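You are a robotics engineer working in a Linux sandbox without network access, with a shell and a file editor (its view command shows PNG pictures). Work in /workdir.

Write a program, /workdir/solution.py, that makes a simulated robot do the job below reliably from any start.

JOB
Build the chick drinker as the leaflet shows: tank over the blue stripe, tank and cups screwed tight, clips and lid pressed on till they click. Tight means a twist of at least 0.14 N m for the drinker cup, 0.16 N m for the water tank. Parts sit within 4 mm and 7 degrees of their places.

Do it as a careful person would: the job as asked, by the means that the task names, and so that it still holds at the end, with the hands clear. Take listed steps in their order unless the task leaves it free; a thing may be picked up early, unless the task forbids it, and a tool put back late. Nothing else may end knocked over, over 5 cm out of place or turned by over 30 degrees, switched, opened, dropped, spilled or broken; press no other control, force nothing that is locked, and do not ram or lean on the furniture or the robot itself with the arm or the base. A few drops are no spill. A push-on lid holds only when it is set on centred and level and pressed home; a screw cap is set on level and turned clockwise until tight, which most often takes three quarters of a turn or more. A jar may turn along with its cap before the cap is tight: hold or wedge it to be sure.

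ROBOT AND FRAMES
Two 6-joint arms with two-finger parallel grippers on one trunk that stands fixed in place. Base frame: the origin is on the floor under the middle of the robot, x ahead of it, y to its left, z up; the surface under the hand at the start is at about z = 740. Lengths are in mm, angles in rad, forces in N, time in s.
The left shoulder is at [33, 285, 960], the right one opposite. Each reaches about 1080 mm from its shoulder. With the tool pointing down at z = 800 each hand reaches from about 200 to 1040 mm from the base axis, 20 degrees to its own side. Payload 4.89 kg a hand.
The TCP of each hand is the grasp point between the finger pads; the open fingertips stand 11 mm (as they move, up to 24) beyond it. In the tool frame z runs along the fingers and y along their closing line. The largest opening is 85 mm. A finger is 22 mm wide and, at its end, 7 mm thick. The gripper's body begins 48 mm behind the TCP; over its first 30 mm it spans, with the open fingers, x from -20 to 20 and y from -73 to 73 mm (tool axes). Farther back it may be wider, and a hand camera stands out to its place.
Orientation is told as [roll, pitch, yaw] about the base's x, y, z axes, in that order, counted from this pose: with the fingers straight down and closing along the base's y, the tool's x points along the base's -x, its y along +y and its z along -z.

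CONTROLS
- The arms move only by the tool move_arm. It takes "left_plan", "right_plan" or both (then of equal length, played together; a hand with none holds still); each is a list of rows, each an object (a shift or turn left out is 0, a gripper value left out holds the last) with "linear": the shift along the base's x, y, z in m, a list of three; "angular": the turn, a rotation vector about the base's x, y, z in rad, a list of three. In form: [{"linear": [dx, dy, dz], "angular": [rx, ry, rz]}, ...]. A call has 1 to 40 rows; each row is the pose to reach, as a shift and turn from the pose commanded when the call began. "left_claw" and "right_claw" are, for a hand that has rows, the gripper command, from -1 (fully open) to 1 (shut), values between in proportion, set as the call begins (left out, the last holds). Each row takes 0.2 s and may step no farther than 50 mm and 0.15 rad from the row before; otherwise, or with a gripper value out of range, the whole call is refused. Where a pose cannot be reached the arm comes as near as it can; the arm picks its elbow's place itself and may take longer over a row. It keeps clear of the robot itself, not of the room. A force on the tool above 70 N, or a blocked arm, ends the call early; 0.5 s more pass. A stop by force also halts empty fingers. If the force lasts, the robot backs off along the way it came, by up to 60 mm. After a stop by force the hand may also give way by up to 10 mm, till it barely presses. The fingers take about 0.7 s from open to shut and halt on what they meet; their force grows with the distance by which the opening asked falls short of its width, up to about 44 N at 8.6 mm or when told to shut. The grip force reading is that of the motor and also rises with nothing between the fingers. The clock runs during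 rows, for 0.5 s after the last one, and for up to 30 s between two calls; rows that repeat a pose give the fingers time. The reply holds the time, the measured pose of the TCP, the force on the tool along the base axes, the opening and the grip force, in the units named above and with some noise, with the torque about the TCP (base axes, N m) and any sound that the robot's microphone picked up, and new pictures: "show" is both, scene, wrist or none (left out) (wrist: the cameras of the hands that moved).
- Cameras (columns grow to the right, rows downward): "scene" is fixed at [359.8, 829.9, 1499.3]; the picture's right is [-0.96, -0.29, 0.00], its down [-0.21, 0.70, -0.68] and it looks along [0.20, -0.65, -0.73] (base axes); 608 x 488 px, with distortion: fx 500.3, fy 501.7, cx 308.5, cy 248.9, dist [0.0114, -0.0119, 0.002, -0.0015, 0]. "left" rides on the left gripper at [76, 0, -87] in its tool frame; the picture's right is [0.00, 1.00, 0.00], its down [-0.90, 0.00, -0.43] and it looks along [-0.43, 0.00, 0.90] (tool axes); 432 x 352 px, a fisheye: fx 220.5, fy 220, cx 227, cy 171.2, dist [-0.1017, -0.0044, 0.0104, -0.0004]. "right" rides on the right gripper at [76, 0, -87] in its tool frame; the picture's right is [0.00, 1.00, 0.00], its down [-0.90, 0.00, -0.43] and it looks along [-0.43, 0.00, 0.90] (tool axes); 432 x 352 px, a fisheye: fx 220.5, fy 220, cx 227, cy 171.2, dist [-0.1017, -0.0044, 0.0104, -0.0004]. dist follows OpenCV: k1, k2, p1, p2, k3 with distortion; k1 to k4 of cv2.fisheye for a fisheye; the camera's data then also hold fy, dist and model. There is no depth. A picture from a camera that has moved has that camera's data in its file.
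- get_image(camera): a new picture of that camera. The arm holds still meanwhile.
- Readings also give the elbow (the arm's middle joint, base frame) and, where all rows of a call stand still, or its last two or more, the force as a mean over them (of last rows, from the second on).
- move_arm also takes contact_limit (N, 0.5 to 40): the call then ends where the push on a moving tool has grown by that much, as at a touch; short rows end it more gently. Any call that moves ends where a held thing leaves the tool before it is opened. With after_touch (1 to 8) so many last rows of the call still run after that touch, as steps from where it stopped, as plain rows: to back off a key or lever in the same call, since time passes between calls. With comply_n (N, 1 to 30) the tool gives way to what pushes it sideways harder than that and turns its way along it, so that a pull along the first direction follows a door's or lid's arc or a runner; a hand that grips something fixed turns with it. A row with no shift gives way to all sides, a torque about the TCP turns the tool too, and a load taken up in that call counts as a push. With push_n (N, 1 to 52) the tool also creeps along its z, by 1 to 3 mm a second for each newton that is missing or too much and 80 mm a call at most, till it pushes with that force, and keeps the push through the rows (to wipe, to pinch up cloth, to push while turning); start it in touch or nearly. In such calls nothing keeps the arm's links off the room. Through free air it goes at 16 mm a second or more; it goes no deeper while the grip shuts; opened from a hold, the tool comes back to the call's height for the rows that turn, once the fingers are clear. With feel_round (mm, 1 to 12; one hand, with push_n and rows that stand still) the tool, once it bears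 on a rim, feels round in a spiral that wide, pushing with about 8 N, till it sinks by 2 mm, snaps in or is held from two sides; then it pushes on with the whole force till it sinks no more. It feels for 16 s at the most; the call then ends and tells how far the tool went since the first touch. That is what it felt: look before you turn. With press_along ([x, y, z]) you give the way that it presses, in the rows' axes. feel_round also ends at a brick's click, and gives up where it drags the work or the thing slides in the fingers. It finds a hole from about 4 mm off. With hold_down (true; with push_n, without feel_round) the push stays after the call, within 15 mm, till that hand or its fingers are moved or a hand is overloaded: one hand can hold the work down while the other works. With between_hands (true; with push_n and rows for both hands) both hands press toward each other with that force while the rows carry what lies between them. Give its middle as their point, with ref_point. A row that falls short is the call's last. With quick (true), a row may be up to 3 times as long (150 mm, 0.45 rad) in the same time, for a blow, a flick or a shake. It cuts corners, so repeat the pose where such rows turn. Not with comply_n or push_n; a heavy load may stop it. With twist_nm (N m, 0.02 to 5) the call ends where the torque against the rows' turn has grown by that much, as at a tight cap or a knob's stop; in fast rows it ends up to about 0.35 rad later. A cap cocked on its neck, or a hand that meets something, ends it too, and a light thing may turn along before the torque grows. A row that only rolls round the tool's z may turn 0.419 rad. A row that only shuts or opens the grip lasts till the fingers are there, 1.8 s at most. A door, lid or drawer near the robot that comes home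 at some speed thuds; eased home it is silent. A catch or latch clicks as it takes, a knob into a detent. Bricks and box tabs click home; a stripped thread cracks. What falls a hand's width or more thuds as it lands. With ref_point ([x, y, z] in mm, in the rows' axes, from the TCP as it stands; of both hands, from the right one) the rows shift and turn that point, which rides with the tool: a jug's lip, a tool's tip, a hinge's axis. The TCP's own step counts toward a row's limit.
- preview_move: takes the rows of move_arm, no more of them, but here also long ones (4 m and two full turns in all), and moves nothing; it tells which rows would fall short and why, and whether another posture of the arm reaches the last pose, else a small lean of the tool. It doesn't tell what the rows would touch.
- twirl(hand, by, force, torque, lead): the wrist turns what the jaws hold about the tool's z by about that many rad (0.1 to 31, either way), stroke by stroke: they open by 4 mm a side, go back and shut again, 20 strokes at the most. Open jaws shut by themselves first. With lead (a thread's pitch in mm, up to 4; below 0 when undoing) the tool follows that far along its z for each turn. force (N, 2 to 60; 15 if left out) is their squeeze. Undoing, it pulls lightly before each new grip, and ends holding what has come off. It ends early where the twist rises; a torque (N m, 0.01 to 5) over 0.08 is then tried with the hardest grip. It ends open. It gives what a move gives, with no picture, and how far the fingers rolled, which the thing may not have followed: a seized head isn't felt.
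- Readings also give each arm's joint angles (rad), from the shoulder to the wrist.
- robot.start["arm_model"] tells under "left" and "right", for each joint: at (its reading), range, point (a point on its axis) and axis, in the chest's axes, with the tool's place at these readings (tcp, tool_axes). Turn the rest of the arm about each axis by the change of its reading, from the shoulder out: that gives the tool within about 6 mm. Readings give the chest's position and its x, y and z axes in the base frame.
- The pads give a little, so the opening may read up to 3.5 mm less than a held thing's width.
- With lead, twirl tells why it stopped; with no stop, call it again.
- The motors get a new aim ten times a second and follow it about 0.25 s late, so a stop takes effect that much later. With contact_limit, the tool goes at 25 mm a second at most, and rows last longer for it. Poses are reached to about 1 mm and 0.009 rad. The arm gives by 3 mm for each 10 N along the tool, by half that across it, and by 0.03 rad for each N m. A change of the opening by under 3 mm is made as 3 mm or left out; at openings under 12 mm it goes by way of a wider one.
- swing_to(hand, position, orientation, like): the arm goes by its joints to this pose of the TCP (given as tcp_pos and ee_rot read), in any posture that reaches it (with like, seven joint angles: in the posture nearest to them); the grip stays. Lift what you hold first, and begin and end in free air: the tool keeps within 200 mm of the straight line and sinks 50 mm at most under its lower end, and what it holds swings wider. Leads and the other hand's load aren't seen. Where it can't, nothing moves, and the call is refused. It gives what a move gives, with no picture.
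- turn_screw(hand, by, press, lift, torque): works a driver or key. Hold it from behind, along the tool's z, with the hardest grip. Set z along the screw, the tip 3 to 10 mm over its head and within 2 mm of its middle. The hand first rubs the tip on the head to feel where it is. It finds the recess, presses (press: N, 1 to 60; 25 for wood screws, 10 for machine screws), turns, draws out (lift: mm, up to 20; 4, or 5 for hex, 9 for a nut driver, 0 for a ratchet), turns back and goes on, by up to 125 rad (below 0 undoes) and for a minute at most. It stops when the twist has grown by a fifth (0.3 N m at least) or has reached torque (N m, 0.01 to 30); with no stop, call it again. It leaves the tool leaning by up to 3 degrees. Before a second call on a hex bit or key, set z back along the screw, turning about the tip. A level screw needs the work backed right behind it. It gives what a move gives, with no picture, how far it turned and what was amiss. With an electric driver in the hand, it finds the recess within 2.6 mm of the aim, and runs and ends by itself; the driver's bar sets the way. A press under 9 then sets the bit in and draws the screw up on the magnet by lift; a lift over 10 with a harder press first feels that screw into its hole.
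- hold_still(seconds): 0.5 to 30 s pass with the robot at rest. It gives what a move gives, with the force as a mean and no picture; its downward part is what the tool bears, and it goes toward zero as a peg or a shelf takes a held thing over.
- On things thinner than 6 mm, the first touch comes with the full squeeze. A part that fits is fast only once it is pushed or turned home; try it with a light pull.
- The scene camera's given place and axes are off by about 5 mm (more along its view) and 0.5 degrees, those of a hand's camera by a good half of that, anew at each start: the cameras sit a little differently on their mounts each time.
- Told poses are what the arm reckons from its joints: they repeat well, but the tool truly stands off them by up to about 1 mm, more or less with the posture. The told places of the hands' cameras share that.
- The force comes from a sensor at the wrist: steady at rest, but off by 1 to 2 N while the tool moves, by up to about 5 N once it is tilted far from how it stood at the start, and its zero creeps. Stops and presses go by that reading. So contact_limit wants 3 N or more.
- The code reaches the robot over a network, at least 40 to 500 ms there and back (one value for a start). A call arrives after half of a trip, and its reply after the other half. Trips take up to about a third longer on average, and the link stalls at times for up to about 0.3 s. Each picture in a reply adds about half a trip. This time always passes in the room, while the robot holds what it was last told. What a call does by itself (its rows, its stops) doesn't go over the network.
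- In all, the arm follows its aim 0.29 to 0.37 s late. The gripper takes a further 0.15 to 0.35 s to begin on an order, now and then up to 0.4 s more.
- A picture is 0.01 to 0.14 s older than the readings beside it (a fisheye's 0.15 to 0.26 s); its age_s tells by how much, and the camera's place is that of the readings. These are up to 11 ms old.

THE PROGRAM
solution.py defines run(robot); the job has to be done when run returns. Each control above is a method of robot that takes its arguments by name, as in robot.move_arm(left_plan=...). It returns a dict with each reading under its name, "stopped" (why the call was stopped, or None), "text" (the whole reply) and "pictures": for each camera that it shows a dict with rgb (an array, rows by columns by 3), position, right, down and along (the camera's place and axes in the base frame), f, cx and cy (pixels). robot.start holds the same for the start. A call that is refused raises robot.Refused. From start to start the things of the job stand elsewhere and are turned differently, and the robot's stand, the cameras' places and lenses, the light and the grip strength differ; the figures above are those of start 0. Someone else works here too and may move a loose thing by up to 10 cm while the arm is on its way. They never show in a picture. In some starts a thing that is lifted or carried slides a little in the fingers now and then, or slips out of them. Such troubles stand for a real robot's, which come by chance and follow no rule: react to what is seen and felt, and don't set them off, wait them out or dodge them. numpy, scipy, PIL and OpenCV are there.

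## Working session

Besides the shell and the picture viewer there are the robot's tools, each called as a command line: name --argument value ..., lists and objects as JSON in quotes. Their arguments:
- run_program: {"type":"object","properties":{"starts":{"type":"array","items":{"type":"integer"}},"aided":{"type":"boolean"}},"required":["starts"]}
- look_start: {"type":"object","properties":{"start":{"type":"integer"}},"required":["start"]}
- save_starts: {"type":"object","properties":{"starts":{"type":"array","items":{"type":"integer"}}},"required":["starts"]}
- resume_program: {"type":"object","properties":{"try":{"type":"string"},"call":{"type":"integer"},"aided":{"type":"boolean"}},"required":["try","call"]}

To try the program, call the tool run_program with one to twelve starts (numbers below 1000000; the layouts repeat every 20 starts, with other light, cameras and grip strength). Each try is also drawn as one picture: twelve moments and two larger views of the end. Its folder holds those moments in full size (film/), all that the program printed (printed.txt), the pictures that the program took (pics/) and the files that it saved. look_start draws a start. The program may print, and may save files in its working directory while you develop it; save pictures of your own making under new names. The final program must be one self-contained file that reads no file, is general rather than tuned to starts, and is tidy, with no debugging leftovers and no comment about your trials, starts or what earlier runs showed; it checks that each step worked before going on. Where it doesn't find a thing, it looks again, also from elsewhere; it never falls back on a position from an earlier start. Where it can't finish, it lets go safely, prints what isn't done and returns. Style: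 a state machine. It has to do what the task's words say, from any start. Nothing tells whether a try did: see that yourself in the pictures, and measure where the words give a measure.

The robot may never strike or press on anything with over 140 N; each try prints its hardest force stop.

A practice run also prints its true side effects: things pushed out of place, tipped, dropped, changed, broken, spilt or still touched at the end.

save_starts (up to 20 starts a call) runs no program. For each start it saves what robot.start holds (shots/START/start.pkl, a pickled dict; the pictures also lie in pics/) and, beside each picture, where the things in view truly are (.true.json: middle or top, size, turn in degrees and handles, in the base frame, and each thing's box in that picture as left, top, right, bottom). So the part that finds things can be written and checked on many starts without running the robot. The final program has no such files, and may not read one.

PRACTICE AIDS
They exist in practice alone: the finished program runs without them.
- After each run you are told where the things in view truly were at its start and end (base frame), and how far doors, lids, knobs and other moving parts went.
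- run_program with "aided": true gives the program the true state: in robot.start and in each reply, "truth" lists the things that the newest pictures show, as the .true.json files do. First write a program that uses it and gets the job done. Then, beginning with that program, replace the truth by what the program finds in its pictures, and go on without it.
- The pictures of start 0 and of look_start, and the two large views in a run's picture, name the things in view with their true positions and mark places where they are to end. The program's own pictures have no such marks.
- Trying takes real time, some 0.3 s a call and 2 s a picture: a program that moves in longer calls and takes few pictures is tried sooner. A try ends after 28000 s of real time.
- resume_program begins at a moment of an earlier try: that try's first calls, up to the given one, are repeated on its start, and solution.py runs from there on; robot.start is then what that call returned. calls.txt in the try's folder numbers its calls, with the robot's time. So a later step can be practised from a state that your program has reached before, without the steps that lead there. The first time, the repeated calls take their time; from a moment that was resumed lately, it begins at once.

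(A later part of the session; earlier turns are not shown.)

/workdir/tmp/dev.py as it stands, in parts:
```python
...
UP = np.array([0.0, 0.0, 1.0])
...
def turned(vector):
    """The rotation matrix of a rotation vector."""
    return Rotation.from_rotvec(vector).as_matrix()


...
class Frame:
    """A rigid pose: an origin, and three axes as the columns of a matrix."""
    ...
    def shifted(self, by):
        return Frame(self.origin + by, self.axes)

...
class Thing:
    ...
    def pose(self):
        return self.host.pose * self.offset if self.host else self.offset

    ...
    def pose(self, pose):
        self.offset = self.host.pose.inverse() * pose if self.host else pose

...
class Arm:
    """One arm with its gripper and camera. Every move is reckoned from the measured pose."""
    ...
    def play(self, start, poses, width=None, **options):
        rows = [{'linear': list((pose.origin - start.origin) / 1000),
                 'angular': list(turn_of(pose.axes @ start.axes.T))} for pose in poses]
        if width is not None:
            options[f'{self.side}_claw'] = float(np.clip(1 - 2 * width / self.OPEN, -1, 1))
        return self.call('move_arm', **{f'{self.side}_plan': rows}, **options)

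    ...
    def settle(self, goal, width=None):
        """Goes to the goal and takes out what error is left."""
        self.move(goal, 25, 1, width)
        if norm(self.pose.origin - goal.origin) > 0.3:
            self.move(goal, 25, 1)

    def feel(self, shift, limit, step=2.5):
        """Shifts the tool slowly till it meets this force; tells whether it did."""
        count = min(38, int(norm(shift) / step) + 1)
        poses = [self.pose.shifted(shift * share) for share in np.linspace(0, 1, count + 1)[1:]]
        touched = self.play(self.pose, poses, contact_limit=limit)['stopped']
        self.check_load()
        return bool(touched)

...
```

```bash
cd /workdir; cat > tmp/exp_pop.py <<'E'


def run(robot):
    sounds = []
    arm = Arm(robot, 'left', sounds)
    home = arm.pose
    def clips():
        return [(g['centre'], g['yaw'], g['tilt']) for g in robot.get_image(camera='scene')['truth'] if g['name'].split()[-1] in ('clip', 'tank')]
    def heard():
        a = list(sounds); sounds.clear(); return a
    for w, rx, ry in ((51, 0, 0.02), (51, 0.02, 0), (51, 0, -0.02), (51, -0.02, 0), (51, 0.02, 0.02), (51, -0.02, -0.02), (48, 0, 0.02), (48, 0.02, 0)):
        foot = home.origin - UP * 140
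        goal = Frame(foot, turned([rx, ry, 0])) * Frame(-foot) * home
        arm.settle(goal, 0)
        r = arm.play(arm.pose, [arm.pose], w)
        g = r['left_grasp_force'], arm.width
        arm.feel(-UP * 12, 4, 2)
        a = heard(); f, z = arm.force, arm.pose.origin[2]
        arm.play(arm.pose, [arm.pose.shifted(UP * k) for k in range(1, 10)])
        print((w, rx, ry), g, 'z %.1f' % z, f, a, 'up', arm.force, heard())
        arm.settle(home, 0)
    print(clips(), heard())
E
cat tmp/dev.py tmp/exp_pop.py > solution.py
```

```text
(no output)
```

resume_program --try "022_start48" --call 417 --aided true

```text
start 48: the program ran to its end; ended at 1153 s after 57 calls; force stops 0; side effects: drink tank is still touched; picture: runs/026_start48/film.png
truly, at the start (base frame, mm): square pipe middle [536.0, 145.0, 755.0], turned -68.0 degrees; end plug middle [880.0, 326.0, 752.0], turned -141.0 degrees; end plug middle [490.0, 343.0, 752.0], turned 6.0 degrees; cup float middle [703.0, -226.0, 761.0], turned 35.0 degrees; cup float middle [816.0, -268.0, 761.0], turned 30.0 degrees; cup float middle [445.0, -265.0, 761.0], turned -6.0 degrees; tank strainer middle [688.0, -326.0, 760.0], turned -159.0 degrees; saddle clip middle [889.0, 250.0, 749.0], turned 87.0 degrees; saddle clip middle [653.0, 421.0, 749.0], turned -158.0 degrees; drinker cup middle [676.0, -133.0, 759.0], turned 173.0 degrees; drinker cup middle [840.0, -197.0, 759.0], turned -51.0 degrees; drinker cup middle [604.0, -246.0, 759.0], turned 27.0 degrees; water tank middle [833.0, -87.0, 810.0], turned -172.0 degrees; tank lid middle [717.0, 338.0, 754.0], turned -2.0 degrees; drinker stand middle [735.0, 80.0, 779.0], turned -90.0 degrees
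truly, at the end (base frame, mm): square pipe middle [736.0, 83.0, 818.0], turned -89.0 degrees; end plug middle [739.0, -81.0, 812.0], turned -88.0 degrees; end plug middle [735.0, 246.0, 815.0], turned 90.0 degrees; cup float middle [738.0, -38.0, 861.0], turned 122.0 degrees; cup float middle [736.0, 42.0, 862.0], turned 63.0 degrees; cup float middle [735.0, 122.0, 862.0], turned 23.0 degrees; tank strainer middle [560.0, -179.0, 760.0], turned -129.0 degrees; saddle clip middle [735.0, 166.0, 821.0], turned 91.0 degrees; saddle clip middle [738.0, 3.0, 820.0], turned 91.0 degrees; drinker cup middle [738.0, -37.0, 843.0], turned -142.0 degrees; drinker cup middle [737.0, 43.0, 844.0], turned -21.0 degrees; drinker cup middle [736.0, 123.0, 844.0], turned 58.0 degrees; water tank middle [734.0, 205.0, 901.0], turned -99.0 degrees; tank lid middle [717.0, 338.0, 754.0], turned -2.0 degrees; drinker stand middle [737.0, 83.0, 779.0], turned -89.0 degrees; leaflet middle [1005.0, -69.0, 873.0], turned -91.0 degrees
(51, 0, 0.02) (12.2, 54.5) z 963.6 [-0.4  1.3 -0.3] [] up [-0.5  0.3 -1.2] []
(51, 0.02, 0) (12.2, 54.5) z 964.6 [ 0.6  2.6 -0.3] ['pop'] up [ 0.6 -0.5 -1.5] []
(51, 0, -0.02) (12.6, 54.5) z 963.8 [ 0.5 -0.1  0.1] [] up [ 0.1 -0.1 -1.4] []
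(51, -0.02, 0) (11.8, 54.5) z 963.8 [-0.5 -2.1 -0.3] [] up [-0.2  0.8 -1.3] []
(51, 0.02, 0.02) (11.9, 54.5) z 964.5 [-0.8  2.9 -0.6] [] up [-0.2 -4.2 -7.2] []
(51, -0.02, -0.02) (12.1, 54.5) z 963.9 [ 0.  -1.4  0.7] ['pop'] up [ 0.6 -2.2 -4.2] []
(48, 0, 0.02) (21.5, 54.5) z 964.0 [-0.8  0.8  0.9] [] up [-0.5  0.  -3.7] []
(48, 0.02, 0) (22.0, 54.5) z 967.8 [-0.7 -0.4 -1.8] [] up [-0.3 -1.6 -4.5] []
[([735.0, 166.0, 821.0], 91.0, 1), ([738.0, 3.0, 820.0], 91.0, 1), ([734.0, 205.0, 901.0], -99.0, 1)] []
```

```bash
cd /workdir && wc -l src/*.py && cat build.sh && cat src/a_geometry.py
```

```text
   455 src/a_geometry.py
   631 src/b_vision.py
   518 src/c_arm.py
   524 src/d_job.py
  2128 total
#!/bin/bash
# build.sh dev|final : joins src/*.py into solution.py; final drops the #DBG lines
cd /workdir
cat src/[a-e]_*.py > tmp/dev.py
if [ "$1" = final ]; then grep -v '#DBG' tmp/dev.py > solution.py; elif [ "$1" = dev ]; then cp tmp/dev.py solution.py; fi
"""Builds the chick drinker in the order of the leaflet.

The hand cameras find the parts by colour and shape, are calibrated on them, and measure each part
and its seat by their edges just before use. A part that no arm can take straight to its seat is
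first set down within better reach. The work is a state machine, see Job. Lengths are in mm.
"""
import contextlib
import enum
import functools
import itertools
import operator
import re
from dataclasses import dataclass

import cv2
import numpy as np
from scipy import ndimage
from scipy.spatial.transform import Rotation
import builtins, pickle, time  #DBG
LOG = open('log.txt', 'w')  #DBG
np.set_printoptions(precision=2, suppress=True, linewidth=200)  #DBG
def log(*a): builtins.print(*a, file=LOG, flush=True)  #DBG

TABLE = 740.0
FULL, HALF, ROUND = 2 * np.pi, np.pi, 0.0
UP = np.array([0.0, 0.0, 1.0])
TOOL_DOWN = np.diag([-1.0, 1.0, -1.0])
norm = np.linalg.norm
first = operator.itemgetter(0)


class Trouble(Exception):
    """A step did not go as it should."""


# ------------------------------------------------------------------------------------ geometry

def turned(vector):
    """The rotation matrix of a rotation vector."""
    return Rotation.from_rotvec(vector).as_matrix()


def turn_of(matrix):
    """The rotation vector of a rotation matrix."""
    return Rotation.from_matrix(matrix).as_rotvec()


def wrapped(angle):
    return (angle + HALF) % FULL - HALF


class Frame:
    """A rigid pose: an origin, and three axes as the columns of a matrix."""

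    def __init__(self, origin=(0, 0, 0), axes=np.eye(3)):
        self.origin = np.array(origin, float)
        self.axes = np.array(axes, float)

    @staticmethod
    def upright(x, y, z, yaw=0.0):
        cos, sin = np.cos(yaw), np.sin(yaw)
        return Frame((x, y, z), [[cos, -sin, 0], [sin, cos, 0], [0, 0, 1]])

    def __mul__(self, other):
        return Frame(self.outer(other.origin), self.axes @ other.axes)

    def inverse(self):
        return Frame(self.inner(np.zeros(3)), self.axes.T)

    def outer(self, points):
        return points @ self.axes.T + self.origin

    def inner(self, points):
        return (points - self.origin) @ self.axes

    def shifted(self, by):
        return Frame(self.origin + by, self.axes)

    def nudged(self, twist):
        """This pose after a shift and a turn, both in its own axes."""
        return self * Frame(twist[:3], turned(twist[3:]))

    def near(self, other, distance, angle):
        return (norm(self.origin - other.origin) < distance
                and np.trace(self.axes.T @ other.axes) > 1 + 2 * np.cos(angle))

    @property
    def yaw(self):
        return np.arctan2(-self.axes[0, 1], self.axes[1, 1])

    @property
    def tilt(self):
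        """How far a thing in this pose is off upright."""
        return np.arccos(np.clip(self.axes[2, 2], -1, 1))

    @property
    def lean(self):
        """How far a tool in this pose is off pointing down."""
        return HALF - self.tilt
    def __repr__(self): return '<%.1f %.1f %.1f y%.3f t%.3f>' % (*self.origin, self.yaw, self.tilt if self.tilt < 1.7 else -self.lean)  #DBG


def tool_pose(x, y, z, yaw):
    return Frame.upright(x, y, z, yaw) * Frame(axes=TOOL_DOWN)


def quarter_rolls(middle):
    """The four poses that a thing takes as it is rolled about a line along x through this point."""
    return [Frame(middle, turned([angle, 0, 0])) * Frame(-middle) for angle in np.arange(4) * HALF / 2]


def spaced(low, high):
    return np.linspace(low, high, int((high - low) / 20) + 2)


def circle(count):
    """Level unit vectors, evenly spread."""
    angles = np.linspace(0, FULL, count, endpoint=False)
    return np.c_[np.cos(angles), np.sin(angles), np.zeros(count)]


class Box:
    """A block between the given bounds; foot tells whether its lowest edges show."""

    def __init__(self, x, y, z, foot=False):
        self.low, self.high = np.sort(np.array([x, y, z], float)).T
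        self.foot = foot
        points, tangents = [], []
        for axis, length in enumerate(self.high - self.low):
            count = int(min(length / 2.5, 10 + length / 12)) * (length >= 5)
            for one, other in itertools.product((self.low, self.high), repeat=2):
                line = np.empty((count, 3))
                line[:, axis] = np.linspace(self.low[axis] + 2, self.high[axis] - 2, count)
                line[:, axis - 1], line[:, axis - 2] = one[axis - 1], other[axis - 2]
                points.append(line)
                tangents.append(np.tile(np.eye(3)[axis], (count, 1)))
        self.lines = np.vstack(points), np.vstack(tangents)
        self.hull = np.array(list(itertools.product(*map(spaced, self.low, self.high))))

    def edges(self, eye):
        """Points on the edges that an eye may see, and the edges' directions there."""
        return self.lines

    def passage(self, points, ways):
        """The fractions of their ways at which rays from points enter and leave the solid."""
        low, high = (self.low + 0.1 - points) / ways, (self.high - 0.1 - points) / ways
        return np.minimum(low, high).max(1), np.maximum(low, high).min(1)

    def flat_distance(self, points):
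        """The signed distance from the solid's outline as seen from above."""
        beyond = np.maximum(self.low - points, points - self.high)[..., :2]
        return norm(np.maximum(beyond, 0), axis=-1) + np.minimum(beyond.max(-1), 0)


class Drum:
    """An upright cylinder; bore is the radius of its open mouth, foot as for Box."""

    def __init__(self, radius, z, x=0.0, y=0.0, bore=0.0, foot=False):
        self.radius, self.middle = radius, np.array([x, y], float)
        self.low = np.array([x - radius, y - radius, z[0]])
        self.high = np.array([x + radius, y + radius, z[1]])
        self.foot = foot
        self.rims = [(radius, z[0]), (radius, z[1])] + [(bore, z[1])] * (bore > 0)
        self.hull = np.vstack([radius * circle(16) + (x, y, level) for level in spaced(*z)])

    def edges(self, eye):
        points, tangents = [], []
        ring = circle(4 * int(3 + self.radius / 3))
        for radius, z in self.rims:
            points.append(radius * ring + (*self.middle, z))
            tangents.append(np.cross(UP, ring))
        way = eye[:2] - self.middle
        heights = np.arange(self.low[2] + 2.5, self.high[2] - 2, 2 + self.high[2] / 50)
        if norm(way) > 1.5 * self.radius:
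            for side in (-1, 1):
                angle = np.arctan2(way[1], way[0]) + side * np.arccos(self.radius / norm(way))
                flank = self.middle + self.radius * np.array([np.cos(angle), np.sin(angle)])
                points.append(np.c_[np.tile(flank, (len(heights), 1)), heights])
                tangents.append(np.tile(UP, (len(heights), 1)))
        return np.vstack(points), np.vstack(tangents)

    def passage(self, points, ways):
        start, way = points[:, :2] - self.middle, ways[:, :2]
        square, mixed = (way * way).sum(1), (start * way).sum(1)
        root = np.sqrt(mixed ** 2 - square * ((start * start).sum(1) - (self.radius - 0.1) ** 2))
        low = (self.low[2] + 0.1 - points[:, 2]) / ways[:, 2]
        high = (self.high[2] - 0.1 - points[:, 2]) / ways[:, 2]
        return (np.maximum((-mixed - root) / square, np.minimum(low, high)),
                np.minimum((root - mixed) / square, np.maximum(low, high)))

    def flat_distance(self, points):
        return norm(points[..., :2] - self.middle, axis=-1) - self.radius


def solid_distance(solid, points):
    """The distance of points from a box or drum, below zero inside it."""
    flat = solid.flat_distance(points)
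    upright = np.maximum(solid.low[2] - points[..., 2], points[..., 2] - solid.high[2])
    outside = np.hypot(np.maximum(flat, 0), np.maximum(upright, 0))
    return outside + np.minimum(np.maximum(flat, upright), 0)


# --------------------------------------------------------------------------------- the things

@dataclass(frozen=True)
class Mark:
    """A colour expected at height z: within the solid (band None) or in a band round it."""
    colour: str
    z: float
    solids: tuple
    band: tuple = None
    weight: float = 1.0


@dataclass(frozen=True)
class Grip:
    """The jaws' gap, the fingertips' height over the foot, and the place and turn on the part."""
    width: float
    tips: float
    along: float = 0.0
    turn: float = 0.0


@dataclass(frozen=True, eq=False)
class Kind:
    """A sort of thing, about the middle of its foot.

    It looks the same after a turn by period, which is 0 if it is round. The first mark has its
    main colour, the first grip is the one to assemble it with, and badges are coloured points
    that tell its ends apart. A square one also looks the same when rolled on to its next side.
    """
    name: str
    count: int
    period: float
    solids: tuple
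    marks: tuple
    grips: tuple = ()
    badges: tuple = ()
    square: bool = False

    def bounds(self):
        low = np.min([solid.low for solid in self.solids], 0)
        return Box(*np.c_[low, np.max([solid.high for solid in self.solids], 0)])

    def hull(self):
        """Points all over its surface."""
        return np.vstack([solid.hull for solid in self.solids])

    def middle(self):
        return (self.bounds.low + self.bounds.high) / 2

    @property
    def colour(self):
        return self.marks[0].colour

    @property
    def turns(self):
        """The turns about its upright after which it looks the same."""
        return np.arange(0, FULL - 0.01, self.period or FULL / 24)

    @property
    def radius(self):
        return norm(self.bounds.high[:2]) if self.period else self.bounds.high[0]


def on_table(colour, *slices):
    """Marks for solids of one colour, sliced at given heights, with bare table round them."""
    marks = [Mark(colour, z, solids) for z, *solids in slices]
    return (*marks, *(Mark('table', z, solids, (4, 13), 1 / len(slices)) for z, *solids in slices))


def both(size):
    return -size, size


SADDLES, BLUE_STUD, BRASS_STUDS = (-80, 80), -122, (-40, 40, 120)


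def define_kinds():
    """The kinds of things, in the order in which they are looked for."""
    base, stripe = Box(both(150), both(50), (0, 40)), Box((-140, -104), both(40), (39, 40.2))
    saddles = []
    for x in SADDLES:
        span = (x - 7, x + 7)
        saddles += [Box(span, both(36.5), (39, 42)), Box(span, both(11.5), (39, 56))]
        for side in (-1, 1):
            saddles += [Box(span, (11.5 * side, 18 * side), (40, 78)),
                        Drum(3.9, (41, 44), x, 28 * side)]
    yield Kind('stand', 1, FULL, (base, stripe, *saddles),
               (Mark('light', 40, [Box((-60, 60), both(45), (0, 40))]), Mark('blue', 40, [stripe]),
                Mark('table', 30, [base], (4, 16), 0.7)),
               badges=[('blue', (-122, y, 40.5)) for y in (-33, 33)])

    marks = [Mark('paper', 0, [Box((2, 40), both(210), (0, 1))]),
             Mark('table', 0, [Box((-18, -2), both(210), (0, 1))])]
    for side in (-1, 1):
        marks += [Mark('paper', 0, [Box((2, 25), (185 * side, 210 * side), (0, 1))], None, 0.6),
                  Mark('table', 0, [Box((-5, 15), (213 * side, 240 * side), (0, 1))], None, 0.6)]
    slope = [Box((z / 2, 205), both(218), (z, z + 27)) for z in range(0, 270, 27)]
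    yield Kind('leaflet', 1, FULL, slope, marks)

    brim, bowl = Drum(25.1, (26, 38), bore=22.7), Drum(24.2, (13, 27), foot=True)
    yield Kind('cup', 3, ROUND, (brim, bowl, Drum(11, (0, 14))),
               on_table('red', (16, bowl), (36, brim)), [Grip(50, 20)])

    disc, stem = Drum(15, (0, 12.5)), Drum(6.3, (12, 42))
    yield Kind('float', 3, ROUND, (disc, stem), on_table('yellow', (7, disc)),
               [Grip(12.7, 26.5), Grip(30, 4)])

    collar, basket = Drum(27, (24, 40), bore=23.5), Drum(23, (0, 25))
    yield Kind('strainer', 1, ROUND, (collar, basket),
               on_table('green', (8, basket), (38, collar)), [Grip(54, 26.5)])

    cover, knob = Drum(27, (6, 10)), Drum(9, (9, 28))
    yield Kind('lid', 1, ROUND, (cover, knob, Drum(22, (0, 7))), on_table('blue', (8, cover)),
               [Grip(18, 14.5), Grip(54, 3)])

    tube = Box(both(160), both(11), (0, 22))
    studs = [Drum(5.2, (22, 26.5), x, foot=True) for x in BRASS_STUDS]
    studs.append(Drum(5.9, (22, 30), BLUE_STUD, foot=True))
    ribs = [Box((66.5 * end, 72.5 * end), (10 * side, 14 * side), (0, 22))
            for end in (-1, 1) for side in (-1, 1)]
    yield Kind('pipe', 1, FULL, (tube, *studs, *ribs), on_table('light', (20, tube)),
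               [Grip(22, 7)], [('blue', (BLUE_STUD, 0, 30.5))])

    barrel = Drum(27, (14, 140), bore=24)
    yield Kind('tank', 1, ROUND, (barrel, Drum(14, (0, 15))),
               (*on_table('pale', (25, barrel)), Mark('pale', 135, [barrel])),
               [Grip(54, 112)])

    bridge = Box(both(7), both(22.5), (15, 19), foot=True)
    legs = [Box(both(7), (19.3 * side, 22.5 * side), (0, 19)) for side in (-1, 1)]
    yield Kind('clip', 2, HALF, (bridge, *legs), on_table('black', (16, bridge)),
               [Grip(45, 5), Grip(14, 5, turn=HALF / 2)])

    head, spigot = Box((-2, 18), both(12), (0, 24)), Box((-18, -1), both(7.8), (4.2, 19.8), True)
    yield Kind('plug', 2, FULL, (head, spigot), on_table('grey', (14, head, spigot)),
               [Grip(24, 5, along=10), Grip(36, 4, turn=HALF / 2)], square=True)


KINDS = {kind.name: kind for kind in define_kinds()}


class Thing:
    """One thing and where it is: on the table, or borne by a host (a thing or an arm)."""

    def __init__(self, kind, pose):
        self.kind, self.host, self.offset = kind, None, pose

    @property
    def pose(self):
        return self.host.pose * self.offset if self.host else self.offset

    @pose.setter
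    def pose(self, pose):
        self.offset = self.host.pose.inverse() * pose if self.host else pose

    @property
    def middle(self):
        return self.pose.outer(self.kind.middle)

    @property
    def stands(self):
        """Whether it is upright on the table."""
        return self.pose.tilt < 0.01 and abs(self.pose.origin[2] - TABLE) < 0.1

    @property
    def lowest(self):
        return self.pose.outer(self.kind.hull)[:, 2].min()

    def straighten(self):
        """Takes the plainest of the poses that look alike: upright on the table if nearly so."""
        kind, pose = self.kind, self.pose
        if kind.square:
            pose = min((pose * roll for roll in quarter_rolls(kind.middle)), key=lambda pose: pose.tilt)
        if not kind.period:
            pose = pose * Frame.upright(0, 0, 0, np.arctan2(pose.axes[2, 1], pose.axes[2, 0]))
        if pose.tilt < 0.2 and pose.outer(kind.bounds.hull * (1, 1, 0))[:, 2].max() < TABLE + 10:
            pose = Frame.upright(*pose.outer(kind.middle)[:2], TABLE, pose.yaw)
        self.pose = pose

    def attach(self, host, pose=None):
        pose = pose or self.pose
        self.host = host
        self.pose = pose

    @contextlib.contextmanager
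    def imagined(self, pose):
        """Puts the thing at this pose for the time of a with block."""
        state = self.host, self.offset
        self.host, self.offset = None, pose
        try:
            yield
        finally:
            self.host, self.offset = state

    def rests_on(self, other):
        return self is other or isinstance(self.host, Thing) and self.host.rests_on(other)

    def distance(self, points):
        """The distance of each point from the thing; rough where all of them are far off."""
        points = self.pose.inner(points)
        rough = solid_distance(self.kind.bounds, points)
        if rough.min() > 110:
            return rough
        return np.min([solid_distance(solid, points) for solid in self.kind.solids], 0)

    def depth(self, eye, points):
        """After what fraction of the way to each point a ray from the eye meets the thing."""
        pose = self.pose
        eye = pose.inner(eye)[None]
        ways = pose.inner(points) - eye

        def meeting(solid):
            with np.errstate(all='ignore'):
                enter, leave = solid.passage(eye, ways)
            return np.where(leave > np.maximum(enter, 0), enter, np.inf)

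        rough = meeting(self.kind.bounds)
        if np.isinf(rough).all():
            return rough
        return np.min([meeting(solid) for solid in self.kind.solids], 0)
    def __repr__(self): return self.kind.name + repr(self.pose)  #DBG


def fingertip(width):
    """How far the fingertips stand beyond the TCP at this opening."""
    return float(np.interp(width, (21, 42, 64, 85), (23.6, 21.6, 17.5, 11)))


@functools.lru_cache(64)
def finger_balls(width):
    """Balls (x, y, z, radius) in the tool frame that cover the fingers and the palm."""
    gap, tip = width / 2, fingertip(width)
    joint, knuckle = (gap + 26, tip - 47), (51 + 0.17 * width, -67 - 0.15 * width)
    finger = [(x, gap + 3.5, tip - 4.5, 5) for x in (-7, 0, 7)]
    finger += [(x, gap + 5.5, tip - back, 6.5) for x in (-6, 6) for back in (13, 22, 31)]
    links = [(gap + 8, tip - 45), (gap + 17, tip - 47), *np.linspace(joint, knuckle, 4)]
    finger += [(x, *place, 9.5) for x in (-7, 7) for place in links]
    finger.append((0, gap / 2 + 10, tip / 2 - 66, 21))
    finger = np.array(finger)
    return np.vstack([finger, finger * (1, -1, 1, 1), (0, 0, -90, 41)])


def finger_floor(tool, width):
    """The height of the fingers' lowest point."""
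    balls = finger_balls(round(width))
    return (tool.outer(balls[:, :3])[:, 2] - balls[:, 3]).min()


BODY_BALLS = np.array([(0, 0, -125, 43), (0, 0, -165, 43), (0, 0, -205, 43), (0, 0, -242, 62),
                       (78, 0, -100, 28), (55, 0, -128, 24), (-42, 0, -150, 30)], float)
```

```bash
cd /workdir && cat src/d_job.py
```

```text
# --------------------------------------------------------------------------- the state machine

class State(enum.Enum):
    SURVEY = enum.auto()  # look over the table and find the things
    CALIBRATE = enum.auto()  # learn how the hand cameras sit
    PLAN = enum.auto()  # choose the next seat, part, arm and grasp
    SEARCH = enum.auto()  # look again, from elsewhere, for what is missing
    INSPECT = enum.auto()  # see how a part lies that was dropped or has gone astray
    APPROACH = enum.auto()  # measure the part from close by
    GRASP = enum.auto()
    SET_DOWN = enum.auto()  # put the part on the table, to be taken anew
    ALIGN = enum.auto()  # carry the part over its seat and measure both
    INSERT = enum.auto()
    PRESS = enum.auto()  # till it clicks
    SCREW = enum.auto()  # till it is tight
    RELEASE = enum.auto()  # let go, and see that the part sits in its place
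    TEND = enum.auto()  # push a part home again that may have worked loose
    RECOVER = enum.auto()  # get clear after a trouble
    FINISH = enum.auto()  # draw the hands back and report
    DONE = enum.auto()


class Job:
    """The state machine: each state is the method of its name, which returns the next state."""
    TIGHT = 0.28  # N m
    MOST_TRIES = 10  # for one seat
    MOST_SEARCHES = 4  # in a row
    MOST_TROUBLES = 25

    def __init__(self, robot):
        self.sounds = []
        self.arms = [Arm(robot, side, self.sounds) for side in ('right', 'left')]
        self.world = World()
        self.planner = Planner(self.world, self.arms)
        self.seats = []
        self.seat = self.pick = self.landing = None
        self.views = []
        self.loosened = []  # the seats to tend
        self.suspects = []  # kinds of missing parts, and places to inspect for them
        self.measured = None  # the part that was measured from where the arm now stands
        self.searches = self.troubles = self.approaches = self.insertions = 0
        self.stood = True  # whether the part in hand stood upright when it was taken
        self.calibrated = False
        self.lead = np.array([700, 100, TABLE])  # where the last missing thing was last known to be

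    def run(self):
        state = State.SURVEY
        while state is not State.DONE:
            try:
                log(state.name, self.seat and self.seat.part)  #DBG
                state = getattr(self, state.name.lower())()
            except Trouble as trouble:
                log('TROUBLE', trouble)  #DBG
                print(f'{state.name.lower()}: {trouble}')
                self.troubles += 1
                if state in (State.APPROACH, State.GRASP) and not self.arm.load:
                    self.planner.failed.append(self.pick.tool)
                state = State.RECOVER if self.troubles < self.MOST_TROUBLES else State.FINISH

    # Moves that several states share.

    def parking(self, arm):
        return tool_pose(440, 580 * arm.sign, TABLE + 320, 0)

    def travel(self, arm, goal, width=None):
        """Takes an arm to the goal by a clear route, after parking the other one."""
        for other in self.arms:
            if other is not arm and norm(other.pose.origin - self.parking(other).origin) > 30:
                self.follow_route(other, self.parking(other))
        self.arm = arm
        self.follow_route(arm, goal, width)

    def follow_route(self, arm, goal, width=None):
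        self.measured = None
        for pose in self.planner.route(arm, goal, max(arm.width, width or 0)):
            arm.move(pose, rest=2 * (pose is goal), width=width)

    def look_from(self, arm, goal, width=None):
        self.travel(arm, goal, width)
        return arm.look()

    def look_round(self, place, rise):
        """Views of a place from several sides, taken at least rise over it."""
        for arm in sorted(self.arms, key=lambda arm: norm(arm.shoulder - place)):
            if len(poses := self.planner.vantages(arm, place, rise)) > 1:
                return [self.look_from(arm, pose, Arm.OPEN) for pose in poses]
        return []

    def let_go(self, arm, host):
        """Leaves the load on the host (None: the table) and draws the hand up off it."""
        thing, arm.load = arm.load, None
        thing.attach(host)
        if arm.width < arm.load_width + Planner.SPREAD:
            arm.set_jaws(arm.load_width + Planner.SPREAD)
        arm.move(arm.pose * Frame(-UP * Planner.RISE), 25, 2)

    def measure_load(self, view):
        """Follows a held part that has slid down in the fingers."""
        thing = self.arm.load
        before = thing.offset
        share = measure([view], thing, self.world.things, HELD)
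        log('  held %.2f' % share, before.inner(thing.offset.origin), len(Outline(view, thing, self.world.things)))  #DBG
        if share < 0.4 or before.inner(thing.offset.origin)[2] > -1.5:
            thing.offset = before

    def measure_seat(self, view, seat):
        """Measures the stand and the seat's bearer; tells whether the seat is where it was."""
        world, before = self.world, seat.pose.origin
        stand, = world.all('stand')
        share = measure([view], stand, world.things, SLIDING * (1, 1, 1, 1, 1, 0.2))
        log('  stand %.2f' % share, stand.pose, seat.pose.origin - before)  #DBG
        if share < 0.45:
            snapshot(self, view, 'lost', stand)  #DBG
            high = self.planner.raised(self.arm, self.arm.pose, self.arm.pose.origin[2] + 110)
            if not world.locate([view, self.look_from(self.arm, high)], stand):
                raise Trouble('the stand is not where it was')
            return False
        if seat.bearer is not stand:
            adjust([view], [seat.bearer], world.things, SEATED * 0.3, reaches=(1.5, 1.5))
        snapshot(self, view, 'seat', stand)  #DBG
        return norm(seat.pose.origin - before) < 15

    def line_up(self, seat, hold):
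        """Brings the tool before the seat; gives its pose with the part home, and the way there."""
        arm, place = self.arm, seat.pose * self.landing.turn
        tool, way = place * hold.inverse(), place.axes @ seat.way
        entry = tool.shifted(-way * (seat.depth + 5))
        arm.move(entry.shifted(UP * (arm.pose.origin[2] - entry.origin[2])), 25)
        arm.settle(entry)
        return tool, way

    def back_out(self, seat, tool, way):
        """Goes back by the way that line_up and the push after it came."""
        entry = tool.shifted(-way * (seat.depth + 5))
        self.arm.move(entry, 10)
        self.arm.move(entry.shifted(UP * (self.landing.lookout.origin[2] - entry.origin[2])), 25)

    def snap_in(self, seat):
        """Presses harder and harder, up to the seat's limit; tells whether there was a click."""
        arm, heard = self.arm, len(self.sounds)
        for _ in range(14):
            arm.nudge(-UP * 1.5)
            if {'snap', 'click'} & set(self.sounds[heard:]):
                return True
            if arm.force[2] > seat.snap:
                break
        return False

    def check_seat(self, seat):
        """Looks whether the seat's part is in its place, also from elsewhere; if not, it is lost."""
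        world, part = self.world, seat.thing
        view = self.arm.look()
        snapshot(self, view, 'done', part)  #DBG
        if not world.confirm(view, part):
            if not any(world.confirm(view, part) for view in self.look_round(part.middle, 90)):
                print(f'the {seat.part} is not in its place')
                world.forget(part)
                seat.thing = None

    def overview(self, variant):
        """Views of the whole table; each variant takes them from somewhat different poses."""
        views = []
        shift, turn = 45 * np.sin(2.4 * variant), 0.6 * np.sin(1.7 * variant)
        for arm in self.arms:
            for x, y, yaw, lean in ((520, 420, 0, 0), (730, 400, 0, 0.3), (760, 330, 1.9, 0),
                                    (730, 100, -0.3, 0.3), (520, 70, 0, 0)):
                pose = tool_pose(x - abs(shift), 70 + arm.sign * (y + shift), TABLE + 325,
                                 arm.sign * yaw + turn) * Frame(axes=turned([0, -lean, 0]))
                pose = self.planner.raised(arm, pose, TABLE + 325)
                views.append(self.look_from(arm, pose, Arm.OPEN))
        return views

    # The states.

    def survey(self):
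        for arm in self.arms:
            arm.move(self.planner.raised(arm, arm.pose, TABLE + 325))
        self.views = self.overview(0)
        self.world.find_table(self.views)
        top = TopView(self.views, self.world.window)
        landmarks = [Thing(KINDS[name], pose) for name in ('cup', 'float', 'strainer', 'lid')
                     for pose in itertools.islice(top.find(KINDS[name]), KINDS[name].count)]
        adjust(self.views, landmarks, landmarks, SLIDING, [arm.camera for arm in self.arms], (6, 4, 3, 2))
        self.world.discover(self.views)
        log('  found', self.world.things, 'missing', [k.name for k in self.world.missing()])  #DBG
        return State.PLAN

    def calibrate(self):
        """Looks at one part from three sides with each hand, and fits the cameras to all views."""
        world, close = self.world, []
        for arm in self.arms[::-1]:
            parts = [thing for thing in world.things if thing.kind.name in ('cup', 'float', 'lid', 'stand')]
            for part in sorted(parts, key=lambda part: norm(part.middle - (600, 200 * arm.sign, TABLE))):
                x, y, _ = part.middle
                heading = arm.heading(tool_pose(x, y, TABLE, 0))
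                poses = [tool_pose(x, y, TABLE + part.kind.bounds.high[2] + 65, heading + roll)
                         * Frame((-ahead, 0, 0)) for roll, ahead in ((2.1, 0), (0, 20), (-2.1, 0))]
                if self.planner.clearance(arm, poses, Arm.OPEN) > 25:
                    close += [self.look_from(arm, pose, Arm.OPEN) for pose in poses]
                    break
        for view in close:
            world.review(view)
        parts = [thing for thing in world.things if thing.kind.name != 'leaflet']
        adjust(self.views + close, parts, world.things, SLIDING, [arm.camera for arm in self.arms],
               (4, 3, 2, 1.5, 1.5))
        log('  cameras', [(a.camera.error.origin, 100 * turn_of(a.camera.error.axes)) for a in self.arms])  #DBG
        pickle.dump([(v.camera is self.arms[0].camera, v.lens, v.tool.origin, v.tool.axes, v.width) for v in self.views + close], open('views.pkl', 'wb'))  #DBG
        self.calibrated, self.views, self.searches = True, [], 0
        return State.PLAN

    def plan(self):
        world = self.world
        missing = [kind.name for kind in world.missing()]
        if not missing or world.leads:
            self.searches = 0
        if missing and self.searches < self.MOST_SEARCHES:
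            return State.SEARCH
        if 'stand' in missing:
            return State.FINISH
        if not self.calibrated:
            return State.CALIBRATE
        self.seats = self.seats or leaflet_steps(world.all('stand')[0])
        if 'pop' in self.sounds:
            self.sounds.clear()
            self.loosened = [seat for seat in self.seats if seat.thing and seat.poke]
        if self.loosened:
            return State.TEND
        self.seat = next((seat for seat in self.seats if not seat.thing), None)
        if not self.seat or self.seat.tries >= self.MOST_TRIES:
            return State.FINISH
        self.pick = self.early_fetch() or self.choose_pick(self.seat) or self.clear_way()
        if not self.pick:
            print(f'plan: found no way to take a {self.seat.part} to its place')
            return State.FINISH
        pick = self.pick
        log('  pick', pick.arm.side, pick.thing, pick.grip, pick.tool, 'score %.1f' % pick.score, 'spot', pick.spot)  #DBG
        if self.measured is pick.thing and self.arm is pick.arm and self.arm.pose.near(pick.lookout, 12, 0.3):
            return State.GRASP
        return State.APPROACH

    def choose_pick(self, seat):
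        """A pick for this seat: straight there if possible, else by way of the table."""
        planner, parts = self.planner, self.world.loose(seat.part)
        if self.measured in parts and self.approaches > 1:
            parts = [self.measured]
        parts.sort(key=lambda part: (part is not self.measured, norm(part.middle - seat.pose.origin)))
        deliveries = planner.deliveries(parts[0], seat) if parts else []
        picks = (way(part, deliveries) for way in (planner.direct, planner.relay) for part in parts)
        return next(filter(None, picks), None)

    def relay_later_part(self, part):
        seat = next(seat for seat in self.seats if not seat.thing and seat.part == part.kind.name)
        return self.planner.relay(part, self.planner.deliveries(part, seat))

    def clear_way(self):
        """A pick that takes away a later part which bars the present step."""
        things = self.world.things
        places = np.array([self.seat.pose.origin, *(part.middle for part in self.world.loose(self.seat.part))])
        for part in sorted(self.world.loose(), key=lambda part: part.distance(places).min()):
            if part.kind.name != self.seat.part and part.distance(places).min() < 170:
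                things.remove(part)
                barred = self.choose_pick(self.seat)
                things.append(part)
                if barred and (pick := self.relay_later_part(part)):
                    return pick
        return None

    def early_fetch(self):
        """Before the tank goes on, a pick that brings up a later part which it would bar."""
        if self.seat.part != 'tank':
            return None
        things, pick = self.world.things, None
        for seat in self.seats[self.seats.index(self.seat) + 1:]:
            for part in self.world.loose(seat.part):
                deliveries = self.planner.deliveries(part, seat)
                things.append(Thing(KINDS['tank'], self.seat.pose))
                if not pick and not self.planner.direct(part, deliveries):
                    pick = self.planner.relay(part, deliveries)
                things.pop()
        return pick

    def search(self):
        world = self.world
        leads, world.leads = world.leads, []
        self.searches += 1
        self.lead = np.mean(leads, 0) if leads else self.lead
        if leads and self.calibrated:
            views = self.look_round(np.array([*self.lead[:2], TABLE]), 290)
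            window = window_round(self.lead, 400)
        else:
            views, window = self.overview(self.searches), world.window
        for view in views:
            world.review(view)
        if not self.calibrated:
            world.discover(views)
            return State.PLAN
        self.suspects = [(kind, place) for kind in world.missing() if kind.grips for place in
                         Stray(kind, views, world).places(window, self.lead)[:2 + self.searches]]
        pack(self, views, 'search')  #DBG
        return State.INSPECT

    def inspect(self):
        world = self.world
        self.suspects = [suspect for suspect in self.suspects if suspect[0] in world.missing()]
        if not self.suspects:
            return State.PLAN
        kind, place = self.suspects.pop(0)
        rise = 35 + min(80, norm(kind.bounds.high - kind.middle))
        views = self.look_round(place, max(rise, TABLE + kind.bounds.high[2] + 50 - place[2]))
        pack(self, views, 'inspect', kind, place)  #DBG
        part = world.identify(views, kind, place) if views else None
        for seat in self.seats if part else ():
            if seat.takes(part):
                part.attach(seat.bearer, seat.pose)
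                seat.thing = part
                self.loosened += [seat] * bool(seat.poke)
        return State.INSPECT

    def approach(self):
        pick = self.pick
        self.approaches += 1
        if self.approaches % 5 == 0:
            self.seat.tries += 1
        view = self.look_from(pick.arm, pick.lookout, pick.grip.width + Planner.SPREAD)
        if self.world.locate([view], pick.thing):
            self.measured = pick.thing
            self.world.review(view)
        else:
            self.world.forget(pick.thing)
        snapshot(self, view, 'pick', pick.thing)  #DBG
        return State.PLAN

    def grasp(self):
        pick, arm = self.pick, self.arm
        self.approaches = self.insertions = 0
        self.seat.tries += 1
        self.measured = None
        arm.settle(pick.tool * Frame(-UP * 42), pick.grip.width + Planner.SPREAD)
        arm.feel(pick.tool.origin - arm.pose.origin, 8, 5)
        if norm(pick.tool.origin - arm.pose.origin) > 4:
            self.world.forget(pick.thing)
            raise Trouble(f'the fingers met something on the way to the {pick.thing.kind.name}')
        arm.set_jaws(0)
        if abs(arm.width - pick.grip.width) > 4:
            arm.set_jaws(max(arm.width, pick.grip.width) + Planner.SPREAD)
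            self.world.forget(pick.thing)
            raise Trouble(f'the jaws did not shut on the {pick.thing.kind.name}')
        # The jaws centre the part and turn it their way; in the other two directions it stays put.
        miss = pick.tool.inner(arm.pose.origin) * (1, 0, 1)
        self.stood = pick.thing.stands
        pick.thing.attach(arm, arm.pose * pick.hold.shifted(-miss))
        arm.load, arm.load_width, arm.last_held = pick.thing, arm.width, arm.pose.origin
        aside = self.planner.escape(arm)
        if aside.any():
            log('  escape', aside)  #DBG
            arm.move(arm.pose.shifted(aside + 4 * UP), 8)
        arm.move(pick.lookout.shifted(aside), 20)
        return State.SET_DOWN if pick.spot else State.ALIGN

    def set_down(self):
        arm, thing = self.arm, self.arm.load
        planned, self.pick.spot = self.pick.spot, None
        spot = planned or self.planner.spot(arm, thing, thing.offset, arm.width, [])
        if not spot:
            return State.FINISH
        view = self.look_from(arm, (spot * thing.offset.inverse()).shifted(UP * 60))
        self.measure_load(view)
        self.world.review(view)
        snapshot(self, view, 'down', thing)  #DBG
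        for above, limit, step in ((10, 6, 5), (-6, 4, 2)):
            if arm.feel(spot.origin + UP * above - thing.pose.origin, limit, step):
                break
        if thing.pose.origin[2] > spot.origin[2] + 7:
            self.planner.blocked.append(spot)
            raise Trouble(f'the {thing.kind.name} did not come to rest on the table')
        self.let_go(arm, None)
        thing.straighten()
        if not (planned and self.stood and thing.stands):
            self.world.forget(thing)
        return State.PLAN

    def align(self):
        arm, thing = self.arm, self.arm.load
        self.landing = self.planner.landing(arm, thing, thing.offset, arm.width, self.seat)
        if not self.landing or self.insertions >= 4:
            return State.SET_DOWN
        self.insertions += 1
        view = self.look_from(arm, self.landing.lookout)
        self.measure_load(view)
        return State.INSERT if self.measure_seat(view, self.seat) else State.ALIGN

    def insert(self):
        arm, seat, thing = self.arm, self.seat, self.arm.load
        tool, way = self.line_up(seat, thing.offset)

        def short():
            return (tool.origin - arm.pose.origin) @ way - seat.proud

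        arm.feel(way * (short() + (4 if seat.pitch else 1.5)), 4, 2)
        log('  short %.1f' % short(), 'aside', tool.inner(arm.pose.origin))  #DBG
        found = short() < (6 if seat.pitch else 1.2)
        if not found and not seat.pitch and arm.feel_round(way):
            found = short() < 3 + seat.depth / 5
            log('  short %.1f' % short(), 'aside', tool.inner(arm.pose.origin))  #DBG
            arm.move(Frame(thing.pose.origin, (tool * thing.offset).axes) * thing.offset.inverse())
        if found:
            return State.PRESS if seat.snap else State.SCREW if seat.pitch else State.RELEASE
        self.back_out(seat, tool, way)
        return State.ALIGN

    def press(self):
        if self.snap_in(self.seat):
            return State.RELEASE
        self.arm.move(self.arm.pose.shifted(UP * 60), 10)
        return State.ALIGN

    def screw(self):
        arm, seat = self.arm, self.seat
        needed, rolled = FULL * seat.proud / seat.pitch, 0.0
        self.loosened = [seat for seat in self.seats if seat.part == 'plug']
        for _ in range(3):
            angle, tight = arm.twirl(max(needed + 4 - rolled, 8), self.TIGHT, seat.pitch)
            rolled += angle
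            if tight:
                break
        log('  rolled', rolled, tight)  #DBG
        if tight and rolled > needed - 5:
            return State.RELEASE
        for _ in range(3):
            arm.twirl(-needed - 4, 2 * self.TIGHT, seat.pitch)
            if arm.width < arm.load_width + 3:
                if not arm.feel(UP * 12, 4, 1):
                    return State.ALIGN
                break
        self.let_go(arm, seat.bearer)
        print(f'screw: the {seat.part} goes neither on nor off')
        return State.FINISH

    def release(self):
        arm, seat, thing = self.arm, self.seat, self.arm.load
        seat.thing = thing
        self.let_go(arm, seat.bearer)
        thing.pose = seat.pose * self.landing.turn
        if not (seat.snap or seat.pitch):
            self.check_seat(seat)
        if seat is self.seats[-1]:
            self.loosened = [seat for seat in self.seats if seat.part == 'plug']
        return State.PLAN

    def tend(self):
        seat = self.loosened[0]
        deliveries = self.planner.deliveries(seat.thing, seat, seat.poke) if seat.thing else []
        if not deliveries:
            self.loosened.remove(seat)
            return State.PLAN
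        arm, hold, self.landing = max(deliveries, key=lambda delivery: (
            delivery[2].score - 30 * delivery[1].lean + 10 * (delivery[0] is self.arm)))
        view = self.look_from(arm, self.landing.lookout, 0)
        if not self.measure_seat(view, seat):
            raise Trouble('the stand has moved')
        tool, way = self.line_up(seat, hold)
        touched = arm.feel(way * (seat.depth + 9), 3.5, 1)
        if touched and seat.snap:
            self.snap_in(seat)
        short = (tool.origin - arm.pose.origin) @ way
        log('  tend', arm.side, 'lean %.2f' % hold.lean, 'short %.1f' % short, touched)  #DBG
        self.back_out(seat, tool, way)
        if not touched or short > 3:
            arm.move(self.landing.lookout, width=50)
            self.check_seat(seat)
            raise Trouble(f'the {seat.part} was not felt in its place')
        self.loosened.remove(seat)
        return State.PLAN

    def recover(self):
        arm, self.measured = self.arm, None
        if arm.dropped:
            log('  dropped', arm.load, 'last held', arm.last_held)  #DBG
            self.world.forget(arm.load)
            self.world.leads.append(arm.last_held)
            arm.load = None
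        height = min(arm.pose.origin[2] + Planner.RISE, TABLE + 400)
        arm.move(self.planner.raised(arm, arm.pose, height), 20)
        return State.SET_DOWN if arm.load else State.PLAN

    def finish(self):
        with contextlib.suppress(Trouble):
            arm = self.arm
            if arm.load:
                arm.feel(UP * (TABLE - 10 - arm.load.pose.origin[2]), 4)
                self.let_go(arm, None)
        for arm in self.arms:
            with contextlib.suppress(Trouble):
                self.follow_route(arm, self.parking(arm), Arm.OPEN)
        undone = [seat.part for seat in self.seats if not seat.thing or seat in self.loosened]
        if undone or not self.seats:
            print(f'Not done: {", ".join(undone) or "everything"}.')
        else:
            print('The drinker is built.')
        return State.DONE


def run(robot):
    Job(robot).run()


def snapshot(job, view, tag, thing):  #DBG
    things = [(t.kind.name, t.pose.origin, t.pose.axes, job.world.things.index(t.host) if t.host in job.world.things else -1 - isinstance(t.host, Arm)) for t in job.world.things]  #DBG
    pickle.dump(dict(pic=view.lens, tool=(view.tool.origin, view.tool.axes), width=view.width, error=(view.camera.error.origin, view.camera.error.axes), tints=view.camera.tints, things=things, truth=Arm.truth, index=job.world.things.index(thing) if thing in job.world.things else None), open('s%03d_%s_%s.pkl' % (Arm.calls, tag, (thing if tag == 'tend' else job.pick.thing).kind.name), 'wb'))  #DBG
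    for t in {thing} | ({job.pick.thing} if tag != 'tend' else set()):  #DBG
        g = [g for g in Arm.truth if g['name'].split()[-1] == t.kind.name]  #DBG
        if g:  #DBG
            g = min(g, key=lambda g: norm(t.middle - g['centre']))  #DBG
            log('  truth', t, 'off', t.pose.outer((t.kind.bounds.low + t.kind.bounds.high) / 2) - g['centre'], 'yaw', g['yaw'], 'tilt', g['tilt'])  #DBG


def pack(job, views, tag, kind=None, place=None):  #DBG
    names = [kind.name] if kind else [k.name for k in job.world.missing()]  #DBG
    truth = [g for g in Arm.truth if g['name'].split()[-1] in names and all(norm(t.middle - g['centre']) > 8 for t in job.world.things)]  #DBG
    log('  truths', [(g['name'].split()[-1], g['centre'], g['yaw'], g['tilt']) for g in truth], 'suspects', [(k.name, p) for k, p in job.suspects] if not kind else place)  #DBG
    pickle.dump(dict(views=[dict(pic=v.lens, tool=(v.tool.origin, v.tool.axes), width=v.width, error=(v.camera.error.origin, v.camera.error.axes), tints=v.camera.tints) for v in views], names=names, truth=truth, place=place, lead=job.lead, table=job.world.window, things=[(t.kind.name, t.pose.origin, t.pose.axes) for t in job.world.things]), open('%s%03d.pkl' % (tag, Arm.calls), 'wb'))  #DBG
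```

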